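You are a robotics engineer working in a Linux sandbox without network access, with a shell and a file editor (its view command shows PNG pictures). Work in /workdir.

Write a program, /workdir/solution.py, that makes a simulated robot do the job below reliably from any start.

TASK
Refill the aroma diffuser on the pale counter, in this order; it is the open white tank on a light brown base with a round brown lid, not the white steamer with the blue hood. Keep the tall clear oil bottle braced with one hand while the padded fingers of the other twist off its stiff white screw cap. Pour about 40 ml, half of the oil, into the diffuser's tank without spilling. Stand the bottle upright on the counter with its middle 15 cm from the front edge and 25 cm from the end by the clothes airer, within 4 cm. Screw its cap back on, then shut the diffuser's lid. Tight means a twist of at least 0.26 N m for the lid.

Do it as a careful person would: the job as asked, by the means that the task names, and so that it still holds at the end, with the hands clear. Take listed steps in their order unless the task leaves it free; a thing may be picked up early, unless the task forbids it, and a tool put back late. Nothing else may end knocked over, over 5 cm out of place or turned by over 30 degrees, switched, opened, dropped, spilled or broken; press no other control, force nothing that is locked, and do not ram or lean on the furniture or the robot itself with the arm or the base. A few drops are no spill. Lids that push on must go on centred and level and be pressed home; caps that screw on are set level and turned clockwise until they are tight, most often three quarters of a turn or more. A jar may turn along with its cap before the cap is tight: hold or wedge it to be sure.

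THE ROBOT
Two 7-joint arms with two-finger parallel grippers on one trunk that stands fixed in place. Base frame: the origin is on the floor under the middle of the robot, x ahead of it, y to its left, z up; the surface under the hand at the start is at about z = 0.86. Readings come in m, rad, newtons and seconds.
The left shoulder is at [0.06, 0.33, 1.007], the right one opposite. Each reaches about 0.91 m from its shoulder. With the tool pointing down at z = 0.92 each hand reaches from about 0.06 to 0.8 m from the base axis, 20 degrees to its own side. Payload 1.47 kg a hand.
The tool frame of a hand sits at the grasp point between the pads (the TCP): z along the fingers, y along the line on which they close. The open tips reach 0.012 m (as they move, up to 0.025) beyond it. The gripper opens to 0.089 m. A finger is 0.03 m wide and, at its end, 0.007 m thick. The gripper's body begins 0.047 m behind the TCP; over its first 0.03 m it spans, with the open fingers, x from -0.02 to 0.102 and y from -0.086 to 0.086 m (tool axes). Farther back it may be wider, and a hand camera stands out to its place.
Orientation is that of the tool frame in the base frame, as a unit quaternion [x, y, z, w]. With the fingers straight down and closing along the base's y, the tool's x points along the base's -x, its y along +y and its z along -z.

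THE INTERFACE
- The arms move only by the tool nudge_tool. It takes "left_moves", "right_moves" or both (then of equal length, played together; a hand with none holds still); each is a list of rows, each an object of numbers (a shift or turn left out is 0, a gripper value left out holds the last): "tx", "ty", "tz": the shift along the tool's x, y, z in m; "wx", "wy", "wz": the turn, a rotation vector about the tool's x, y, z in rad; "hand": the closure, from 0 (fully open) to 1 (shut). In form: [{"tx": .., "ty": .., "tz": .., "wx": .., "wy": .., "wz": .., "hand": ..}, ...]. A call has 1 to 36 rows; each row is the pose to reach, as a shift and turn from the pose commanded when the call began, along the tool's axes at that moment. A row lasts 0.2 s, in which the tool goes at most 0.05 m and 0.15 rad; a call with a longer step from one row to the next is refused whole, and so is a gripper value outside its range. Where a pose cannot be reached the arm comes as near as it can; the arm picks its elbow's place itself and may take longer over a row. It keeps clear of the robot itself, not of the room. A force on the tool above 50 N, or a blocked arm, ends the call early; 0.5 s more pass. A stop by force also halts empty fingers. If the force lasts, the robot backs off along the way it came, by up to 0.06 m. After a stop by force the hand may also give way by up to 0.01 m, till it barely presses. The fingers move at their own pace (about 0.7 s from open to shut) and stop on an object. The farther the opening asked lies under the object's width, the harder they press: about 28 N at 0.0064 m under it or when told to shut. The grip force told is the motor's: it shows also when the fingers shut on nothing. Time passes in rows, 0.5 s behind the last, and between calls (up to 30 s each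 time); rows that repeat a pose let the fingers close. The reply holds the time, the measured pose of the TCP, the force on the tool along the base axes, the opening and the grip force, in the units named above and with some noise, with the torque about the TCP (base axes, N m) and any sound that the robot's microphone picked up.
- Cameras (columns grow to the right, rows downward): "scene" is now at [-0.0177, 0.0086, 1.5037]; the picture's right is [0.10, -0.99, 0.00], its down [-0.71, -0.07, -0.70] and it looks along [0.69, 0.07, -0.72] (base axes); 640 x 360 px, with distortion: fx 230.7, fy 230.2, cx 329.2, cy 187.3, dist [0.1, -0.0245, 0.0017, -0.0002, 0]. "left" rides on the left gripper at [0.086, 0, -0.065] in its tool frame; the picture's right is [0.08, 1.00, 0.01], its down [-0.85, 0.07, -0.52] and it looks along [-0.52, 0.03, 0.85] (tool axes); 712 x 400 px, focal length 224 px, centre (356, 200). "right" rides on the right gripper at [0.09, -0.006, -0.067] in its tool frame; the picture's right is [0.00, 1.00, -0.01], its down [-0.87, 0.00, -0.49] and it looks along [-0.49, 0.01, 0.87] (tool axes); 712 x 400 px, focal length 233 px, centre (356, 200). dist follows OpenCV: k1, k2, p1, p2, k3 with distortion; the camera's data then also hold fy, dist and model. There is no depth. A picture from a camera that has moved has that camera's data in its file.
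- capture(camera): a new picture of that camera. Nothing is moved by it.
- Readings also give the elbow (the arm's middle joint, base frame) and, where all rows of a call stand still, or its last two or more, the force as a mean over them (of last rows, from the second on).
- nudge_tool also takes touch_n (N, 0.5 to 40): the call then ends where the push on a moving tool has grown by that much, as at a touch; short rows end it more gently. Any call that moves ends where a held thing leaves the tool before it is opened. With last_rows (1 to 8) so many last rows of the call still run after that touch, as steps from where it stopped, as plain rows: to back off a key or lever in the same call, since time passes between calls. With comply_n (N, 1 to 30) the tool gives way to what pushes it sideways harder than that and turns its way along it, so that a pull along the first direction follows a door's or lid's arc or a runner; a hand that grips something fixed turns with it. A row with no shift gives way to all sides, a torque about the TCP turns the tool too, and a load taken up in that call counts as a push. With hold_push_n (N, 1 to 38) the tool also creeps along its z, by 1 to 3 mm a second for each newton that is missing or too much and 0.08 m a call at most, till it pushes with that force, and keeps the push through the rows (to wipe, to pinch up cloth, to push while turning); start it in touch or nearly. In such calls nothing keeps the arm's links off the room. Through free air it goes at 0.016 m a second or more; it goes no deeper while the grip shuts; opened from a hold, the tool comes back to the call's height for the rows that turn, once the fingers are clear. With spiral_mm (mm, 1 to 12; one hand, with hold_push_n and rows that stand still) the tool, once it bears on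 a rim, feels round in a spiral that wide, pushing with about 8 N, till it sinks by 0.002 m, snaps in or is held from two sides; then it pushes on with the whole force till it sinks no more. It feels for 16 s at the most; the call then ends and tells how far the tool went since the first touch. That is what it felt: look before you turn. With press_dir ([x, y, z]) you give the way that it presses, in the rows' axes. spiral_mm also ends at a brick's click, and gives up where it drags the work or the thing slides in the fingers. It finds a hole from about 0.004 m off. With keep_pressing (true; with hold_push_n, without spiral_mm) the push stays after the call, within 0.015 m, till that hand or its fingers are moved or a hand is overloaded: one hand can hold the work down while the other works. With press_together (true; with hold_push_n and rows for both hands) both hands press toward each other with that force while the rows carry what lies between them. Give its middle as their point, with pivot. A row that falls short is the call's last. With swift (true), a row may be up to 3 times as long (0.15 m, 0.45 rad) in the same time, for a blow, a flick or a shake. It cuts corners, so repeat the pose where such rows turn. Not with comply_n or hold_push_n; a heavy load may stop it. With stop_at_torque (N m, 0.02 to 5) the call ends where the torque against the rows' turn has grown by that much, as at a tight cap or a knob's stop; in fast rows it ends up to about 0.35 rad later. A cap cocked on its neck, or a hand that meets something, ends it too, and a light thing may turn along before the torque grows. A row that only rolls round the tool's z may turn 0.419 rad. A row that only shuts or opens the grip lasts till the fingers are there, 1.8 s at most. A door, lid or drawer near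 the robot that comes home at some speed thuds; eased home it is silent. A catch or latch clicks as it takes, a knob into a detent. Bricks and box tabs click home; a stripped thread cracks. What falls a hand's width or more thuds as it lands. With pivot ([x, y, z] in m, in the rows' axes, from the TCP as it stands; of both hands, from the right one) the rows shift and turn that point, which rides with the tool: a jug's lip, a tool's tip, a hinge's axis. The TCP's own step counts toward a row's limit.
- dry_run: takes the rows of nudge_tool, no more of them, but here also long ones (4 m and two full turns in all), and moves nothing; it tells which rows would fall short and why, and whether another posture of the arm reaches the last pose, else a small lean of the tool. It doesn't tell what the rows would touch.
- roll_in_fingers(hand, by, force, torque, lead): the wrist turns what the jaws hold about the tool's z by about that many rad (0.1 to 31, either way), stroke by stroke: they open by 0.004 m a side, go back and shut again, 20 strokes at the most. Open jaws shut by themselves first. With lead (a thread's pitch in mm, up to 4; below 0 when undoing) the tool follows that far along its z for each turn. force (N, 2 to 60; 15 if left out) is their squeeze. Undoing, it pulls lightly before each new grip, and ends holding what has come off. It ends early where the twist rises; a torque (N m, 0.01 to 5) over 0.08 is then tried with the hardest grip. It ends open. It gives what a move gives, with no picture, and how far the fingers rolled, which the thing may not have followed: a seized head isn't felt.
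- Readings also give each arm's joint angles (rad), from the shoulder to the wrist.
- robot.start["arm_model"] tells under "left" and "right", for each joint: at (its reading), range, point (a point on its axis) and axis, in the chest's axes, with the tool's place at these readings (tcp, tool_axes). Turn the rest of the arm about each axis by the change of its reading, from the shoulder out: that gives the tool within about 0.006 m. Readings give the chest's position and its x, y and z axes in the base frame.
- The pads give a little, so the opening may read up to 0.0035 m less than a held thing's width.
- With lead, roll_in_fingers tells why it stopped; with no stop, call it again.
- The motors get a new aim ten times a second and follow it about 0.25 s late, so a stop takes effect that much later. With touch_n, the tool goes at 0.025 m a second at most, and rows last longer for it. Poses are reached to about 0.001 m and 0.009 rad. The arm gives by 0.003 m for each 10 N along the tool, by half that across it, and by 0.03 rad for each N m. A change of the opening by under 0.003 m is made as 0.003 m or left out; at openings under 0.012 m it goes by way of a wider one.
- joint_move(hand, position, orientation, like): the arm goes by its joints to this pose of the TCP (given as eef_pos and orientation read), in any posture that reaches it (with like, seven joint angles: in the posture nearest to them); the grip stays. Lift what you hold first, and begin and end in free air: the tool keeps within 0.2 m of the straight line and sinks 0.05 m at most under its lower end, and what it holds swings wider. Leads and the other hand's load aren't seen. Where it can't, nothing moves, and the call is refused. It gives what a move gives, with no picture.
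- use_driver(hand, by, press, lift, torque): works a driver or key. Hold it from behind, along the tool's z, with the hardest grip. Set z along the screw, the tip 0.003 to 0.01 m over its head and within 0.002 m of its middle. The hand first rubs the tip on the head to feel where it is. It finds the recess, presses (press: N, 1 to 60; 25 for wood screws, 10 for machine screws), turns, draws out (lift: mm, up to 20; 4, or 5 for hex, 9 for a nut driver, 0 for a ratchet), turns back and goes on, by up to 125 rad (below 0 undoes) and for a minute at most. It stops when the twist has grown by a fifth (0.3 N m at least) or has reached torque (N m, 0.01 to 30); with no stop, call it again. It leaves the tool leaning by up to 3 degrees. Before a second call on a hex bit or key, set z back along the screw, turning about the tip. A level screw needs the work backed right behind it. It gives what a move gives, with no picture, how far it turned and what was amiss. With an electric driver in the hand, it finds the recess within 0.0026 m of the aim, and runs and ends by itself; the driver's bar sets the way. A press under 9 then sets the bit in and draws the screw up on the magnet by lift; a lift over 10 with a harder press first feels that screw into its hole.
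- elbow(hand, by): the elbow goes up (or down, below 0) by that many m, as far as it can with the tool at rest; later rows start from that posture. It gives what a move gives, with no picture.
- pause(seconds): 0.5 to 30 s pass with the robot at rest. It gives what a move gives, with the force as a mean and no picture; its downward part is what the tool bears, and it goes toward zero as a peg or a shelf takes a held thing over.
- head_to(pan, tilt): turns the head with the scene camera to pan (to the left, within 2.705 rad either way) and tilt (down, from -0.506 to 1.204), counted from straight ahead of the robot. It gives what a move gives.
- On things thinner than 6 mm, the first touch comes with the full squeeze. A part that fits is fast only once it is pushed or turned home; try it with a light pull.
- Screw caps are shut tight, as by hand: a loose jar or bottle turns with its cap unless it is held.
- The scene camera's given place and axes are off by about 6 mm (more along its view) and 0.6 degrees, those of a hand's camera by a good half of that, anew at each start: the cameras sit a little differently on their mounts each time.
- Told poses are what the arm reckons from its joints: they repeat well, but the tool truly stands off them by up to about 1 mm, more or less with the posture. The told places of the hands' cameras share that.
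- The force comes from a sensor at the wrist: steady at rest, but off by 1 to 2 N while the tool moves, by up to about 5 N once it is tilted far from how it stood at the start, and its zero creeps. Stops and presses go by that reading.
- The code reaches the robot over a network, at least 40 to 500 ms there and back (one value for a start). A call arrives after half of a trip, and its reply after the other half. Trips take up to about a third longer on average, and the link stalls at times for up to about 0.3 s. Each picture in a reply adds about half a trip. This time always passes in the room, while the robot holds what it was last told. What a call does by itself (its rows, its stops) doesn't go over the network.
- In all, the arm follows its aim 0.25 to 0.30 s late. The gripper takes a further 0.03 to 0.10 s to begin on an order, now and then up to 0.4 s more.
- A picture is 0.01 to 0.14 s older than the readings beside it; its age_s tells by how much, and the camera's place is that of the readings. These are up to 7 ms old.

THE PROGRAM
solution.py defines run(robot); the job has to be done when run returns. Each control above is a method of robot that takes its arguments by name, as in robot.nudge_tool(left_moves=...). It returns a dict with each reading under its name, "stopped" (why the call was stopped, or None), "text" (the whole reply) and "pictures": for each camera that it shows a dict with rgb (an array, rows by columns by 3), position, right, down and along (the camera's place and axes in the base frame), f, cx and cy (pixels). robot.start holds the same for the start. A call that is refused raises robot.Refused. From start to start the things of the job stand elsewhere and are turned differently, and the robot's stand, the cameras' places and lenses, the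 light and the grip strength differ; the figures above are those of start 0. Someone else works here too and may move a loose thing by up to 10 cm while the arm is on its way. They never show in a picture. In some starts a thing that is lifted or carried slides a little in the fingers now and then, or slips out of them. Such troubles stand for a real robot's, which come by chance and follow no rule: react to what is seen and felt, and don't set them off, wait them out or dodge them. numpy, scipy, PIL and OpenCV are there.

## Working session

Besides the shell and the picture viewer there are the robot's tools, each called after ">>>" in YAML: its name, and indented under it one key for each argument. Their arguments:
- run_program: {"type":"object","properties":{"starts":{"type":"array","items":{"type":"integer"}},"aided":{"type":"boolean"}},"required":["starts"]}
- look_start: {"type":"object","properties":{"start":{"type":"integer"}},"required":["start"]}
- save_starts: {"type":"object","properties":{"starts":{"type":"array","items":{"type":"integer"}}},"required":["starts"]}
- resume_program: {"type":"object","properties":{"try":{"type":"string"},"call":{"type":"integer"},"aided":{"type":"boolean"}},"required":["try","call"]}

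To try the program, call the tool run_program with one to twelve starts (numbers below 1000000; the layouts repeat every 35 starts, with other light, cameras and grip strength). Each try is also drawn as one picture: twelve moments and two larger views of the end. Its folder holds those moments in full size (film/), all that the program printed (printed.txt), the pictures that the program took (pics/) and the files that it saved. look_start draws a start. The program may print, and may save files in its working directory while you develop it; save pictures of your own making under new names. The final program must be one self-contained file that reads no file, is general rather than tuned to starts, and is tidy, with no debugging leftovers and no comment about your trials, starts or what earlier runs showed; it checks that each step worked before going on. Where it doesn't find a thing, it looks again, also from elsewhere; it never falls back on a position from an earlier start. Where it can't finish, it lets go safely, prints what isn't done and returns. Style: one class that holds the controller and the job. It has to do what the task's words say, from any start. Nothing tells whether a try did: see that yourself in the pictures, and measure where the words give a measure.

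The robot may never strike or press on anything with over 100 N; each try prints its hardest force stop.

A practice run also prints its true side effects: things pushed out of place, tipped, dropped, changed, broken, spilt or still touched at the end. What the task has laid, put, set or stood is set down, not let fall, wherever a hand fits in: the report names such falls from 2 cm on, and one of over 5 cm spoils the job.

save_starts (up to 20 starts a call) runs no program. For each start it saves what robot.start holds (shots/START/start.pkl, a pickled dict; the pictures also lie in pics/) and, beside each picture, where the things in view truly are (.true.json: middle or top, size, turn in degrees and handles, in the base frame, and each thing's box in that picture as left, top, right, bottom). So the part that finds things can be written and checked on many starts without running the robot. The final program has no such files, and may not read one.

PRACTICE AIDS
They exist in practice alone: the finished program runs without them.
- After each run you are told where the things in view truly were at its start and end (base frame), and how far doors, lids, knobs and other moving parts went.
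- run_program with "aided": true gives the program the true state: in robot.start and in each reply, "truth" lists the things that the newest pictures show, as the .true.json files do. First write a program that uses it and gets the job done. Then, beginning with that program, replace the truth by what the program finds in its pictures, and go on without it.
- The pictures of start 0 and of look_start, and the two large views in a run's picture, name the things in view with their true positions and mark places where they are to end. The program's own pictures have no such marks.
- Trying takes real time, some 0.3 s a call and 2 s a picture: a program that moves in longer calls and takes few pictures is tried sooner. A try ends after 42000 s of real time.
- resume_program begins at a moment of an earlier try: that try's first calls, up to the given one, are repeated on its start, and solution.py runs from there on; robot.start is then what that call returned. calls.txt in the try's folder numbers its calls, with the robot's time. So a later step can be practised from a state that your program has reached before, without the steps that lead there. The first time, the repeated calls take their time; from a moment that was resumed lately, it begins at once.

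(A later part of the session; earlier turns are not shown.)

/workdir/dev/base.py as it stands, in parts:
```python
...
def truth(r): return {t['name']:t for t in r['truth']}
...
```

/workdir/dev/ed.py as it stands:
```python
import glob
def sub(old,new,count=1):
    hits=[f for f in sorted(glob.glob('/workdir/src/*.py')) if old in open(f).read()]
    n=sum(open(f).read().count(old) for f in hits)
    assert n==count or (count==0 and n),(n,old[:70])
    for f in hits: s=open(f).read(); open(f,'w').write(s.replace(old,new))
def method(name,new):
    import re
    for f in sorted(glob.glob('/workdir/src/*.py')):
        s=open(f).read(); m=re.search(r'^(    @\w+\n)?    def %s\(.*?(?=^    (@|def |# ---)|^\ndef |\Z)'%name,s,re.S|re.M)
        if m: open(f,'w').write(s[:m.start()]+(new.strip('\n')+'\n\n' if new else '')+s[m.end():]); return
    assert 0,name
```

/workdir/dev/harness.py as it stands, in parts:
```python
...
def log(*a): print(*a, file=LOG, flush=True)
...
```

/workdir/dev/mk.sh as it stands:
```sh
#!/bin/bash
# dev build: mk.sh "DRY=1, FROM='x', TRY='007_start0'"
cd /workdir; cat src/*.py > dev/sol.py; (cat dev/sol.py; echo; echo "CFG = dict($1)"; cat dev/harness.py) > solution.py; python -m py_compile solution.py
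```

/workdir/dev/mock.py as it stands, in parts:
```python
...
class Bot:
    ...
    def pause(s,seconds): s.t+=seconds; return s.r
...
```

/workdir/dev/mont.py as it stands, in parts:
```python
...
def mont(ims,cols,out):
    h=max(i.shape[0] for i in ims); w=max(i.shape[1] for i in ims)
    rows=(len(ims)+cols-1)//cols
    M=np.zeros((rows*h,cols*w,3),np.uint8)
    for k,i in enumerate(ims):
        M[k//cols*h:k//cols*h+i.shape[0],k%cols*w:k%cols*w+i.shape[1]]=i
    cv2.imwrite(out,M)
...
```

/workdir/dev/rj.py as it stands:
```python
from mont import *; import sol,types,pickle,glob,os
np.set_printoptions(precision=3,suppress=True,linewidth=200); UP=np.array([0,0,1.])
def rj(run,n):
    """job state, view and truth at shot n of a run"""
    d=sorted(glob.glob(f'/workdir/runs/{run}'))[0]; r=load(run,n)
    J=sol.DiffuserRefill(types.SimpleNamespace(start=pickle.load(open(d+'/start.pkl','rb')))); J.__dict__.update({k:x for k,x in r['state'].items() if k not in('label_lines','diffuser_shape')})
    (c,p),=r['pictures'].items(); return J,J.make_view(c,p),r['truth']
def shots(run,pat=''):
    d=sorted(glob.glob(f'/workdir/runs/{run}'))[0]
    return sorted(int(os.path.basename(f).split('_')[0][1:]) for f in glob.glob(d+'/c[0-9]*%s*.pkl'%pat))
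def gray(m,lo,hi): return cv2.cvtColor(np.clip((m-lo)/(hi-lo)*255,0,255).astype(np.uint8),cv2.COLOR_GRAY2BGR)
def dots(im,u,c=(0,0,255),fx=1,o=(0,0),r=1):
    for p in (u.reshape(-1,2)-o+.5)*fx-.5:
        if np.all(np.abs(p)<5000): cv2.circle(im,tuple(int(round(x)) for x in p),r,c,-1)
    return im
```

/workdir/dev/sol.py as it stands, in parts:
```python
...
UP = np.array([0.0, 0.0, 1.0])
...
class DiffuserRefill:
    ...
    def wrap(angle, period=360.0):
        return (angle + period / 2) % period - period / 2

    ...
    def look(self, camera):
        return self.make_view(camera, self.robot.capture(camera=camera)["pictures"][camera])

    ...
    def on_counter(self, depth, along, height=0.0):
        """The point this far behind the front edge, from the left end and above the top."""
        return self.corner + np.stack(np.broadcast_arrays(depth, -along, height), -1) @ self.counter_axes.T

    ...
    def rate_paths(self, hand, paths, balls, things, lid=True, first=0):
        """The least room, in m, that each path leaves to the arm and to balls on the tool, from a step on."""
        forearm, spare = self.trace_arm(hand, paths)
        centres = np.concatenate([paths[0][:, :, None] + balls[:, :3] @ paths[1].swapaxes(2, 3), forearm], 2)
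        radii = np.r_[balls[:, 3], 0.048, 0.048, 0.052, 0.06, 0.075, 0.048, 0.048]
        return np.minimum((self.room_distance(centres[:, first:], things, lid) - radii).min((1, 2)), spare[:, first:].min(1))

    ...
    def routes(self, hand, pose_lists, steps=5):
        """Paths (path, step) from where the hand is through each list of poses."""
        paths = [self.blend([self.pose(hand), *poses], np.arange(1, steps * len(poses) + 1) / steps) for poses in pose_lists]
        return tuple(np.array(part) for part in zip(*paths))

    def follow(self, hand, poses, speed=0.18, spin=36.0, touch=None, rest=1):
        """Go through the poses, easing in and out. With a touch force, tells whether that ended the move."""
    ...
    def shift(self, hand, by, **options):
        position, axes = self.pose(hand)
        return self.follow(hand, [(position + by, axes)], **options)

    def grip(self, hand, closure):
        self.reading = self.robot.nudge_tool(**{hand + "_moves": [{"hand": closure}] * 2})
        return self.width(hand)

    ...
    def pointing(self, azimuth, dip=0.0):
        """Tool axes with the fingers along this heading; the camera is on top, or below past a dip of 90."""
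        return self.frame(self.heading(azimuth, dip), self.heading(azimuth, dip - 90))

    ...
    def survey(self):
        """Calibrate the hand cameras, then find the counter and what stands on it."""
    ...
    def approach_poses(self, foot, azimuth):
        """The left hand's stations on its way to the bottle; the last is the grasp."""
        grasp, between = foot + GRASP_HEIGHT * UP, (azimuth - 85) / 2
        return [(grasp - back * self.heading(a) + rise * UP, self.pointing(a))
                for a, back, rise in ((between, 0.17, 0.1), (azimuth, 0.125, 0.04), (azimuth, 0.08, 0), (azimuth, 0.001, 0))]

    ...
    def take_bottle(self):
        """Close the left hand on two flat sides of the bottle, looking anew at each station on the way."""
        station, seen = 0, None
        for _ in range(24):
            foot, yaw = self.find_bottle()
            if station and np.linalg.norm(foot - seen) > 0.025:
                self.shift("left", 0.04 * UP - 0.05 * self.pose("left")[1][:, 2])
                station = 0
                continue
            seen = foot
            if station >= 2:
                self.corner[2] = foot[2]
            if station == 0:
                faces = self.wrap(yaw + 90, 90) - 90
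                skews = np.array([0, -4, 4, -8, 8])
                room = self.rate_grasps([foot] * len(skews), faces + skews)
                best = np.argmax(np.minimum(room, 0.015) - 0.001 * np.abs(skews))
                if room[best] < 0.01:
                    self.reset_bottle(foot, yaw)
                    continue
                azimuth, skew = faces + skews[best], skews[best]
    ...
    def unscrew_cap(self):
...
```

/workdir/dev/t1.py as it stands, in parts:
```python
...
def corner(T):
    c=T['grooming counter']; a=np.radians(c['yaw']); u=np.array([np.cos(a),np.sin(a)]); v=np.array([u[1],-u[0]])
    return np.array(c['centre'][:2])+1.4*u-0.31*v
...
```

View /workdir/view/a.jpg

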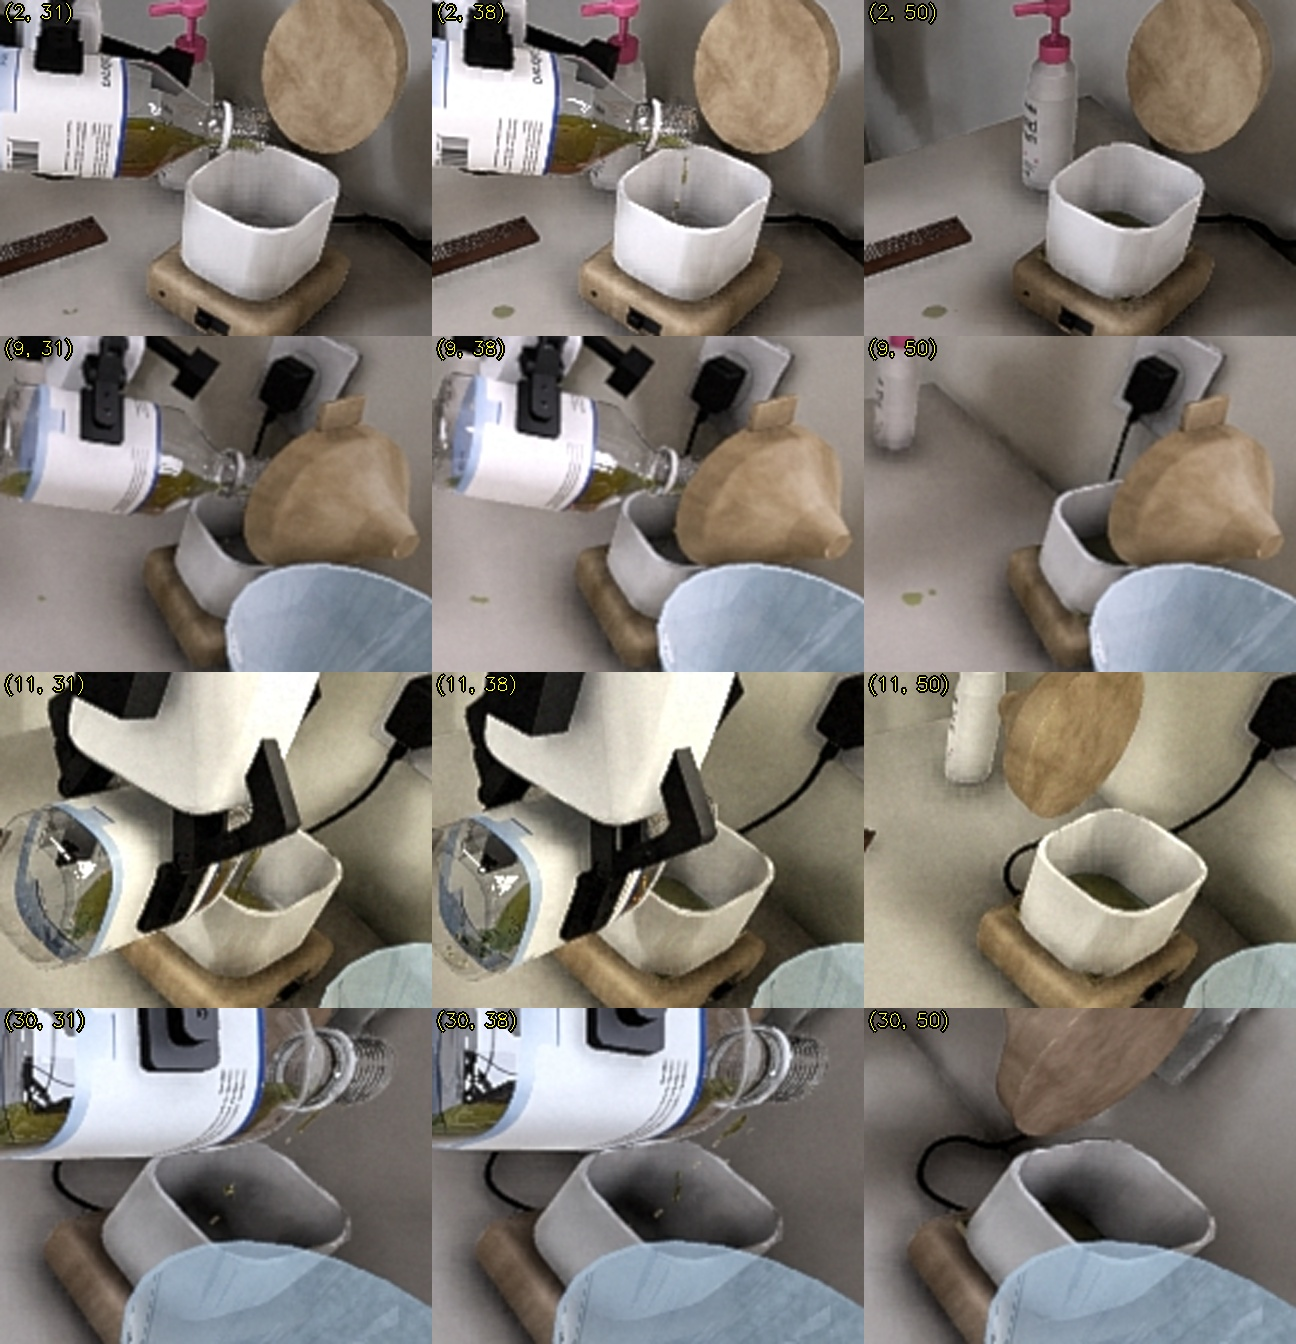

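```bash
cd /workdir/dev
python - <<'E'
from rj import *; import mock
for s in (1,3,4,5,7,8,9,11,14,18):
    J,v,T=rj(f'008_start{s}',5); print(s,[(((p-J.corner)@J.counter_axes)[:2].round(2).tolist()) for p,_,_ in J.neighbours],end=' ')
print()
J,v,T=rj('008_start5',20); J.__class__=mock.M; t=T['diffuser oil bottle']; foot=np.array(t['centre'])-.1065*UP
ways=J.routes("left",[J.approach_poses(foot,J.wrap(t['yaw']+90,90)-90)],3); print(J.rate_paths("left",ways,sol.OPEN_HAND_BALLS,J.neighbours),J.why(),J.diffuser)
E
```

```text
1 [[0.36, -0.62], [0.46, -0.14]] 3 [[0.35, -0.62], [0.47, -0.12]] 4 [[0.35, -0.6], [0.47, -0.15]] 5 [[0.37, -0.59], [0.48, -0.11]] 7 [[0.35, -0.62], [0.48, -0.15]] 8 [[0.36, -0.61], [0.48, -0.13]] 9 [[0.38, -0.61], [0.48, -0.11]] 11 [[0.4, -0.62], [0.48, -0.13]] 14 [[0.36, -0.59], [0.48, -0.12]] 18 [[0.4, -0.65], [0.48, -0.15]] 
[0.01] ('ball', 4, 8, array([ 0.1 , -0.11,  0.06]), array([ 0.55,  0.14, -0.24,  2.69,  2.01,  1.47, -2.84])) [ 0.64 -0.04  0.85 22.6  91.52 -0.11  0.9 ]
```

```bash
cd /workdir/dev; rm -f ../view/a.jpg; python - <<'E'
from rj import *
ims=[]
for s in (2,9,30):
    run=f'009_start{s}'; J,v,T=rj(run,shots(run,'right_<')[-1]); ims.append(cv2.resize(v['rgb'][90:390,260:450,::-1],None,fx=2.2,fy=2.2,interpolation=cv2.INTER_CUBIC))
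mont(ims,3,'/workdir/view/a.jpg')
E
ls ../runs/009_start11/film | tail -3
```

```text
09_148s.png
10_178s.png
11_188s.png
```

View /workdir/view/a.jpg

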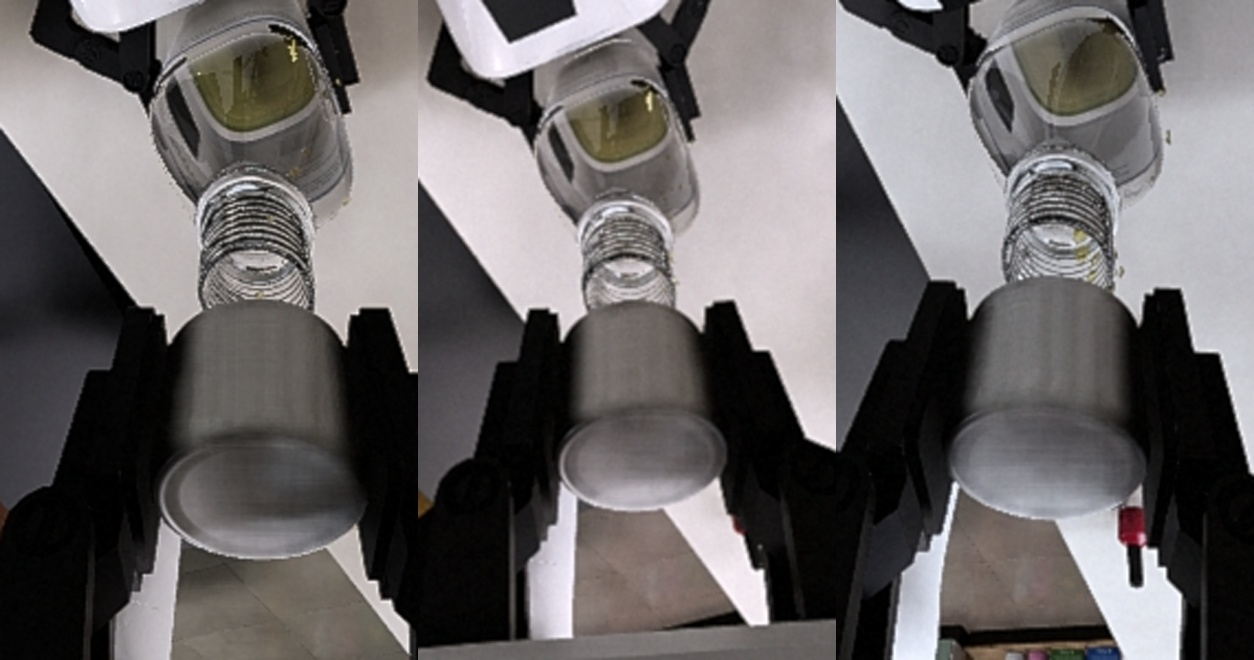

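```bash
cd /workdir/dev; cat > x2.py <<'E'
rng=np.random.default_rng(int(os.getcwd().split('start')[-1]) if 'start' in os.getcwd() else 0)
J.survey(); J.take_bottle(); J.unscrew_cap()
J.shift("left",.03*UP,speed=.04); J.follow("left",[(J.on_counter(.15,.1,.2),J.pointing(-85))])
def pics():
    J.follow("right",[(J.on_counter(.17,.55,.28),J.pointing(70,35))])
    for c in ("scene","right"): J.look(c)
    t=J.robot.truth["lid"]; c=np.array(t["centre"]); log("CAP",t,J.robot.n)
    if c[2]<.8 or t["call"]<J.robot.n-2: return
    for az,dip,h in ((70,60,.13),(10,80,.09),(70,90,.07)):
        J.follow("right",[(c+h*UP,J.pointing(az,dip))]); J.look("right")
    return c
spot=J.on_counter(.15,.4,.024)
J.follow("right",[(spot+.1*UP,J.pointing(70,90)),(spot+.012*UP,J.pointing(70,90))]); J.look("right"); J.shift("right",-.025*UP,speed=.01,touch=3); J.grip("right",0); J.shift("right",.06*UP)
c=pics()
J.follow("right",[(c+.04*UP,J.pointing(70,110)),(c+.015*UP,J.pointing(70,110))],.06); J.grip("right",1); J.shift("right",.04*UP); J.look("right")
J.follow("right",[(spot+.04*UP,J.pointing(60,30))]); J.look("right"); J.shift("right",-.05*UP,speed=.02,touch=3); J.grip("right",0); J.shift("right",.06*UP)
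c=pics()
J.follow("right",[(c+.05*UP,J.pointing(60,90)),(c+.008*UP,J.pointing(60,90))],.06); J.grip("right",1); J.shift("right",.04*UP); J.look("right")
J.follow("right",[(J.on_counter(rng.uniform(.15,.22),rng.uniform(.35,.55),.27),J.pointing(70,rng.uniform(10,60)))]); J.grip("right",0); J.reading=J.robot.pause(seconds=2)
pics()
E
python - <<'E'
from ed import *
sub('''            seen = foot
            if station >= 2:
                self.corner[2] = foot[2]
''','''            seen, self.corner[2] = foot, foot[2]
''')
E
./mk.sh "TRUE=1,EXP='x2.py'"
```

```text
(no output)
```

>>> run_program:
  starts: [41,45,54,55,61,63]
  aided: true

```text
start 41: the program ran to its end; ended at 149 s after 81 calls; force stops 0; side effects: scent oil is still touched; picture: runs/010_start41/film.png
truly, at the start (base frame, m): diffuser oil bottle middle [0.469, -0.111, 0.968], turned 97.0 degrees; aroma diffuser middle [0.699, 0.023, 0.919], turned 160.0 degrees; grooming counter middle [0.509, -1.058, 0.844], turned 90.0 degrees; aroma diffuser hood middle [0.67, -0.056, 1.032], turned to 95.0 degrees (shut 0.0, open 95.0); lid middle [0.469, -0.111, 1.063], turned 97.0 degrees; white hand cream pump bottle pump middle [0.698, 0.209, 1.029], slid to -0.0 (shut 0.0, open 0.014); comb middle [0.447, 0.258, 0.864], turned 169.0 degrees; face steamer hood middle [0.569, -0.278, 1.032], turned to -0.0 degrees (shut 0.0, open 95.0)
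truly, at the end (base frame, m): diffuser oil bottle middle [0.348, 0.237, 1.103], turned 96.0 degrees; aroma diffuser middle [0.699, 0.023, 0.919], turned 160.0 degrees; grooming counter middle [0.509, -1.058, 0.844], turned 90.0 degrees; aroma diffuser hood middle [0.67, -0.056, 1.032], turned to 95.0 degrees (shut 0.0, open 95.0); lid middle [0.356, -0.297, 0.877], turned -106.0 degrees; nail polish bottle middle [0.297, -0.41, 0.898], turned -126.0 degrees; face steamer switch middle [0.5, -0.286, 0.888], slid to 0.0 (shut 0.0, open 0.014); face steamer middle [0.569, -0.278, 0.919], turned -90.0 degrees; comb middle [0.447, 0.258, 0.864], turned 169.0 degrees; nail tip holder middle [0.329, -0.508, 0.871], turned -82.0 degrees; face steamer hood middle [0.569, -0.278, 1.032], turned to -0.0 degrees (shut 0.0, open 95.0); nail tip holder middle [0.416, -0.521, 0.871], turned -111.0 degrees; nail lamp middle [0.549, -0.558, 0.906], turned -90.0 degrees; white hand cream pump bottle pump middle [0.698, 0.209, 1.029], slid to -0.0 (shut 0.0, open 0.014); hand cream pump bottle middle [0.703, 0.212, 0.933], turned -60.0 degrees; face steamer cord middle [0.75, -0.272, 0.896]
truly, parts that move: aroma diffuser hood turns from 0 (shut) to 95 (open) degrees: 95 at the start, 95 to 95 on the way, 95 at the end; white hand cream pump bottle pump slides from 0 (shut) to 14 (open) mm: -0 at the start, -0 to -0 on the way, -0 at the end; face steamer hood turns from 0 (shut) to 95 (open) degrees: -0 at the start, -0 to -0 on the way, -0 at the end; face steamer switch slides from 0 (shut) to 14 (open) mm: 0 at the start, 0 to 0 on the way, 0 at the end; nail lamp timer button slides from 0 (shut) to 3 (open) mm: -0 at the start, -0 to -0 on the way, -0 at the end; aroma diffuser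 switch slides from 0 (shut) to 14 (open) mm: 0 at the start, 0 to 0 on the way, 0 at the end
calls 81 t 148.6

start 45: the program ran to its end; ended at 177 s after 81 calls; force stops 0; side effects: scent oil is still touched; picture: runs/010_start45/film.png
truly, at the start (base frame, m): diffuser oil bottle middle [0.508, -0.048, 0.964], turned 126.0 degrees; aroma diffuser middle [0.642, 0.082, 0.915], turned -177.0 degrees; grooming counter middle [0.666, -1.013, 0.84], turned 95.0 degrees; aroma diffuser hood middle [0.646, -0.002, 1.027], turned to 95.0 degrees (shut 0.0, open 95.0); lid middle [0.508, -0.048, 1.059], turned -173.0 degrees; face steamer hood middle [0.658, -0.23, 1.028], turned to -0.0 degrees (shut 0.0, open 95.0); face steamer switch middle [0.59, -0.244, 0.883], slid to 0.0 (shut 0.0, open 0.014); face toner bottle middle [0.714, 0.242, 1.471], turned -90.0 degrees; nail polish bottle middle [0.392, -0.385, 0.893], turned -62.0 degrees; day cream pump bottle middle [0.73, 0.165, 1.46], turned -100.0 degrees; comb middle [0.445, 0.285, 0.859], turned 156.0 degrees; face steamer middle [0.658, -0.23, 0.915], turned -85.0 degrees
truly, at the end (base frame, m): diffuser oil bottle middle [0.398, 0.257, 1.098], turned 97.0 degrees; aroma diffuser middle [0.642, 0.082, 0.915], turned -177.0 degrees; grooming counter middle [0.666, -1.013, 0.84], turned 95.0 degrees; aroma diffuser hood middle [0.646, -0.002, 1.027], turned to 95.0 degrees (shut 0.0, open 95.0); lid middle [0.478, -0.027, 0.872], turned 56.0 degrees; comb middle [0.445, 0.285, 0.859], turned 156.0 degrees; face steamer switch middle [0.59, -0.244, 0.883], slid to 0.0 (shut 0.0, open 0.014); face steamer middle [0.658, -0.23, 0.915], turned -85.0 degrees; face steamer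 hood middle [0.658, -0.23, 1.028], turned to -0.0 degrees (shut 0.0, open 95.0); aroma diffuser cord middle [0.763, 0.018, 0.906]; white hand cream pump bottle pump middle [0.74, 0.265, 1.024], slid to -0.0 (shut 0.0, open 0.014); nail polish bottle middle [0.392, -0.385, 0.893], turned -62.0 degrees; hand cream pump bottle middle [0.746, 0.266, 0.928], turned -74.0 degrees; face steamer cord middle [0.838, -0.208, 0.892]; aroma diffuser plug middle [0.879, 0.05, 1.027], turned -85.0 degrees; nail tip holder middle [0.528, -0.448, 0.866], turned -107.0 degrees
truly, parts that move: aroma diffuser hood turns from 0 (shut) to 95 (open) degrees: 95 at the start, 95 to 95 on the way, 95 at the end; face steamer hood turns from 0 (shut) to 95 (open) degrees: -0 at the start, -0 to -0 on the way, -0 at the end; face steamer switch slides from 0 (shut) to 14 (open) mm: 0 at the start, 0 to 0 on the way, 0 at the end; nail lamp timer button slides from 0 (shut) to 3 (open) mm: -0 at the start, -0 to -0 on the way, -0 at the end; white hand cream pump bottle pump slides from 0 (shut) to 14 (open) mm: -0 at the start, -0 to -0 on the way, -0 at the end; aroma diffuser switch slides from 0 (shut) to 14 (open) mm: 0 at the start, 0 to 0 on the way, 0 at the end
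calls 81 t 176.4

start 54: the program ran to its end; ended at 149 s after 70 calls; force stops 0; side effects: scent oil is still touched; picture: runs/010_start54/film.png
truly, at the start (base frame, m): diffuser oil bottle middle [0.474, -0.098, 0.974], turned -73.0 degrees; aroma diffuser middle [0.65, -0.109, 0.925], turned -119.0 degrees; grooming counter middle [0.393, -1.095, 0.85], turned 83.0 degrees; aroma diffuser hood middle [0.723, -0.15, 1.038], turned to 95.0 degrees (shut 0.0, open 95.0); lid middle [0.474, -0.098, 1.069], turned -73.0 degrees; face steamer hood middle [0.546, -0.328, 1.038], turned to -0.0 degrees (shut 0.0, open 95.0); face steamer switch middle [0.477, -0.328, 0.894], slid to 0.0 (shut 0.0, open 0.014); face steamer middle [0.546, -0.328, 0.925], turned -97.0 degrees; aroma diffuser switch middle [0.586, -0.082, 0.894], slid to 0.0 (shut 0.0, open 0.014); nail polish bottle middle [0.267, -0.429, 0.904], turned -69.0 degrees; day cream pump bottle middle [0.698, 0.043, 1.471], turned -112.0 degrees; comb middle [0.508, 0.192, 0.87], turned 150.0 degrees
truly, at the end (base frame, m): diffuser oil bottle middle [0.389, 0.217, 1.108], turned -83.0 degrees; aroma diffuser middle [0.65, -0.109, 0.925], turned -119.0 degrees; grooming counter middle [0.393, -1.095, 0.85], turned 83.0 degrees; aroma diffuser hood middle [0.723, -0.15, 1.038], turned to 95.0 degrees (shut 0.0, open 95.0); lid middle [0.394, -0.064, 0.883], turned -104.0 degrees; comb middle [0.508, 0.192, 0.87], turned 150.0 degrees; face steamer hood middle [0.546, -0.328, 1.038], turned to -0.0 degrees (shut 0.0, open 95.0); aroma diffuser switch middle [0.586, -0.082, 0.894], slid to 0.0 (shut 0.0, open 0.014); face steamer switch middle [0.477, -0.328, 0.894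], slid to 0.0 (shut 0.0, open 0.014); face steamer middle [0.546, -0.328, 0.925], turned -97.0 degrees; white hand cream pump bottle pump middle [0.732, 0.153, 1.035], slid to -0.0 (shut 0.0, open 0.014); hand cream pump bottle middle [0.736, 0.149, 0.939], turned -135.0 degrees; nail polish bottle middle [0.267, -0.429, 0.904], turned -69.0 degrees
truly, parts that move: aroma diffuser hood turns from 0 (shut) to 95 (open) degrees: 95 at the start, 95 to 95 on the way, 95 at the end; face steamer hood turns from 0 (shut) to 95 (open) degrees: -0 at the start, -0 to -0 on the way, -0 at the end; face steamer switch slides from 0 (shut) to 14 (open) mm: 0 at the start, 0 to 0 on the way, 0 at the end; aroma diffuser switch slides from 0 (shut) to 14 (open) mm: 0 at the start, 0 to 0 on the way, 0 at the end; nail lamp timer button slides from 0 (shut) to 3 (open) mm: -0 at the start, -0 to -0 on the way, -0 at the end; white hand cream pump bottle pump slides from 0 (shut) to 14 (open) mm: -0 at the start, -0 to -0 on the way, -0 at the end
FAILED RuntimeError('stopped in row 10 (right hand): the held thing left the tool; the commanded pose is now the measured one')
calls 70 t 149.2

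start 55: the program ran to its end; ended at 140 s after 75 calls; force stops 0; side effects: scent oil is still touched; picture: runs/010_start55/film.png
truly, at the start (base frame, m): diffuser oil bottle middle [0.511, -0.101, 0.961], turned 155.0 degrees; aroma diffuser middle [0.686, -0.082, 0.912], turned 164.0 degrees; grooming counter middle [0.47, -1.13, 0.837], turned 85.0 degrees; aroma diffuser hood middle [0.664, -0.16, 1.026], turned to 92.8 degrees (shut 0.0, open 95.0); lid middle [0.511, -0.101, 1.057], turned -174.0 degrees; comb middle [0.498, 0.157, 0.857], turned 149.0 degrees; white hand cream pump bottle pump middle [0.764, 0.106, 1.022], slid to -0.0 (shut 0.0, open 0.014)
truly, at the end (base frame, m): 
truly, parts that move: aroma diffuser hood turns from 0 (shut) to 95 (open) degrees: 92.8 at the start, 92.8 to 92.8 on the way, 92.8 at the end; white hand cream pump bottle pump slides from 0 (shut) to 14 (open) mm: -0 at the start, -0 to -0 on the way, -0 at the end; face steamer hood turns from 0 (shut) to 95 (open) degrees: -0 at the start, -0 to -0 on the way, -0 at the end; face steamer switch slides from 0 (shut) to 14 (open) mm: 0 at the start, 0 to 0 on the way, 0 at the end; nail lamp timer button slides from 0 (shut) to 3 (open) mm: -0 at the start, -0 to -0 on the way, -0 at the end; aroma diffuser switch slides from 0 (shut) to 14 (open) mm: 0 at the start, 0 to 0 on the way, 0 at the end
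calls 75 t 139.4

start 61: the program ran to its end; ended at 157 s after 81 calls; force stops 0; side effects: scent oil is still touched; picture: runs/010_start61/film.png
truly, at the start (base frame, m): diffuser oil bottle middle [0.463, -0.192, 0.976], turned 106.0 degrees; aroma diffuser middle [0.762, -0.086, 0.927], turned -177.0 degrees; grooming counter middle [0.469, -1.129, 0.852], turned 87.0 degrees; aroma diffuser hood middle [0.766, -0.17, 1.04], turned to 95.0 degrees (shut 0.0, open 95.0); lid middle [0.463, -0.192, 1.072], turned -169.0 degrees; face steamer hood middle [0.575, -0.354, 1.04], turned to -0.0 degrees (shut 0.0, open 95.0); nail polish bottle middle [0.305, -0.462, 0.906], turned -170.0 degrees; face steamer switch middle [0.506, -0.358, 0.896], slid to 0.0 (shut 0.0, open 0.014)
truly, at the end (base frame, m): diffuser oil bottle middle [0.384, 0.176, 1.11], turned 96.0 degrees; aroma diffuser middle [0.762, -0.086, 0.927], turned -177.0 degrees; grooming counter middle [0.469, -1.129, 0.852], turned 87.0 degrees; aroma diffuser hood middle [0.766, -0.17, 1.04], turned to 95.0 degrees (shut 0.0, open 95.0); lid middle [0.477, -0.045, 0.885], turned -13.0 degrees; comb middle [0.506, 0.155, 0.872], turned 28.0 degrees; hand cream pump bottle middle [0.732, 0.133, 0.941], turned -133.0 degrees; face steamer switch middle [0.506, -0.358, 0.896], slid to 0.0 (shut 0.0, open 0.014); white hand cream pump bottle pump middle [0.727, 0.137, 1.037], slid to -0.0 (shut 0.0, open 0.014); face steamer middle [0.575, -0.354, 0.927], turned -93.0 degrees; face steamer hood middle [0.575, -0.354, 1.04], turned to -0.0 degrees (shut 0.0, open 95.0); aroma diffuser cord middle [0.806, -0.179, 0.927]; face steamer cord middle [0.757, -0.359, 0.904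]
truly, parts that move: aroma diffuser hood turns from 0 (shut) to 95 (open) degrees: 95 at the start, 95 to 95 on the way, 95 at the end; face steamer hood turns from 0 (shut) to 95 (open) degrees: -0 at the start, -0 to -0 on the way, -0 at the end; face steamer switch slides from 0 (shut) to 14 (open) mm: 0 at the start, 0 to 0 on the way, 0 at the end; nail lamp timer button slides from 0 (shut) to 3 (open) mm: -0 at the start, -0 to -0 on the way, -0 at the end; white hand cream pump bottle pump slides from 0 (shut) to 14 (open) mm: -0 at the start, -0 to -0 on the way, -0 at the end; aroma diffuser switch slides from 0 (shut) to 14 (open) mm: 0 at the start, 0 to 0 on the way, 0 at the end
calls 81 t 156.3

start 63: the program ran to its end; ended at 141 s after 75 calls; force stops 0; side effects: scent oil/cap on the floor; scent oil is still touched; picture: runs/010_start63/film.png
truly, at the start (base frame, m): diffuser oil bottle middle [0.505, -0.065, 0.966], turned 8.0 degrees; aroma diffuser middle [0.696, 0.019, 0.917], turned -159.0 degrees; grooming counter middle [0.604, -1.096, 0.842], turned 94.0 degrees; aroma diffuser hood middle [0.726, -0.059, 1.03], turned to 95.0 degrees (shut 0.0, open 95.0); lid middle [0.505, -0.065, 1.062], turned 55.0 degrees; face steamer hood middle [0.613, -0.314, 1.03], turned to -0.0 degrees (shut 0.0, open 95.0); face steamer switch middle [0.545, -0.326, 0.886], slid to 0.0 (shut 0.0, open 0.014); nail polish bottle middle [0.35, -0.44, 0.896], turned -88.0 degrees; face steamer middle [0.614, -0.314, 0.917], turned -86.0 degrees
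truly, at the end (base frame, m): diffuser oil bottle middle [0.361, 0.184, 1.095], turned 8.0 degrees; aroma diffuser middle [0.696, 0.019, 0.917], turned -159.0 degrees; grooming counter middle [0.604, -1.096, 0.842], turned 94.0 degrees; aroma diffuser hood middle [0.726, -0.059, 1.03], turned to 95.0 degrees (shut 0.0, open 95.0); face steamer hood middle [0.613, -0.314, 1.03], turned to -0.0 degrees (shut 0.0, open 95.0); comb middle [0.51, 0.167, 0.862], turned 133.0 degrees; face steamer switch middle [0.545, -0.326, 0.886], slid to 0.0 (shut 0.0, open 0.014); nail polish bottle middle [0.35, -0.44, 0.896], turned -88.0 degrees; face steamer middle [0.614, -0.314, 0.917], turned -86.0 degrees; white hand cream pump bottle pump middle [0.69, 0.194, 1.027], slid to -0.0 (shut 0.0, open 0.014); hand cream pump bottle middle [0.694, 0.19, 0.931], turned -134.0 degrees; nail tip holder middle [0.467, -0.543, 0.869], turned -94.0 degrees; nail tip holder middle [0.389, -0.559, 0.869], turned -78.0 degrees
truly, parts that move: aroma diffuser hood turns from 0 (shut) to 95 (open) degrees: 95 at the start, 95 to 95 on the way, 95 at the end; face steamer hood turns from 0 (shut) to 95 (open) degrees: -0 at the start, -0 to -0 on the way, -0 at the end; face steamer switch slides from 0 (shut) to 14 (open) mm: 0 at the start, 0 to 0 on the way, 0 at the end; nail lamp timer button slides from 0 (shut) to 3 (open) mm: -0 at the start, -0 to -0 on the way, -0 at the end; white hand cream pump bottle pump slides from 0 (shut) to 14 (open) mm: -0 at the start, -0 to -0 on the way, -0 at the end; aroma diffuser switch slides from 0 (shut) to 14 (open) mm: 0 at the start, 0 to 0 on the way, 0 at the end
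calls 75 t 140.2
```

```bash
cd /workdir && ls src dev runs && wc -l src/*.py
```

```text
dev:
base.py
build.sh
e1.py
e2.py
e3.py
e4.py
ed.py
harness.py
k1.py
k2.py
k3.py
k4.py
kin.py
lay.py
mk.sh
mock.py
mont.py
old_spot.txt
rj.py
sol.py
summ.py
summ2.py
t1.py
t10.py
t2.py
t3.py
t4.py
t5.py
t6.py
t7.py
t8.py
t9.py
x1.py
x2.py

runs:
003_start0
004_start0
005_start0
006_start2
006_start6
007_start0
007_start2
008_start1
008_start11
008_start14
008_start18
008_start3
008_start4
008_start5
008_start7
008_start8
008_start9
009_start11
009_start2
009_start30
009_start9
010_start41
010_start45
010_start54
010_start55
010_start61
010_start63

src:
00_head.py
05_init.py
10_geom.py
20_views.py
30_room.py
35_bottle.py
40_arm.py
45_motion.py
50_take.py
55_cap.py
58_oil.py
60_pour.py
70_lid.py
80_job.py
   72 src/00_head.py
   22 src/05_init.py
   74 src/10_geom.py
   90 src/20_views.py
  117 src/30_room.py
   75 src/35_bottle.py
   63 src/40_arm.py
   76 src/45_motion.py
  137 src/50_take.py
   65 src/55_cap.py
   28 src/58_oil.py
  121 src/60_pour.py
   51 src/70_lid.py
   14 src/80_job.py
 1005 total
```

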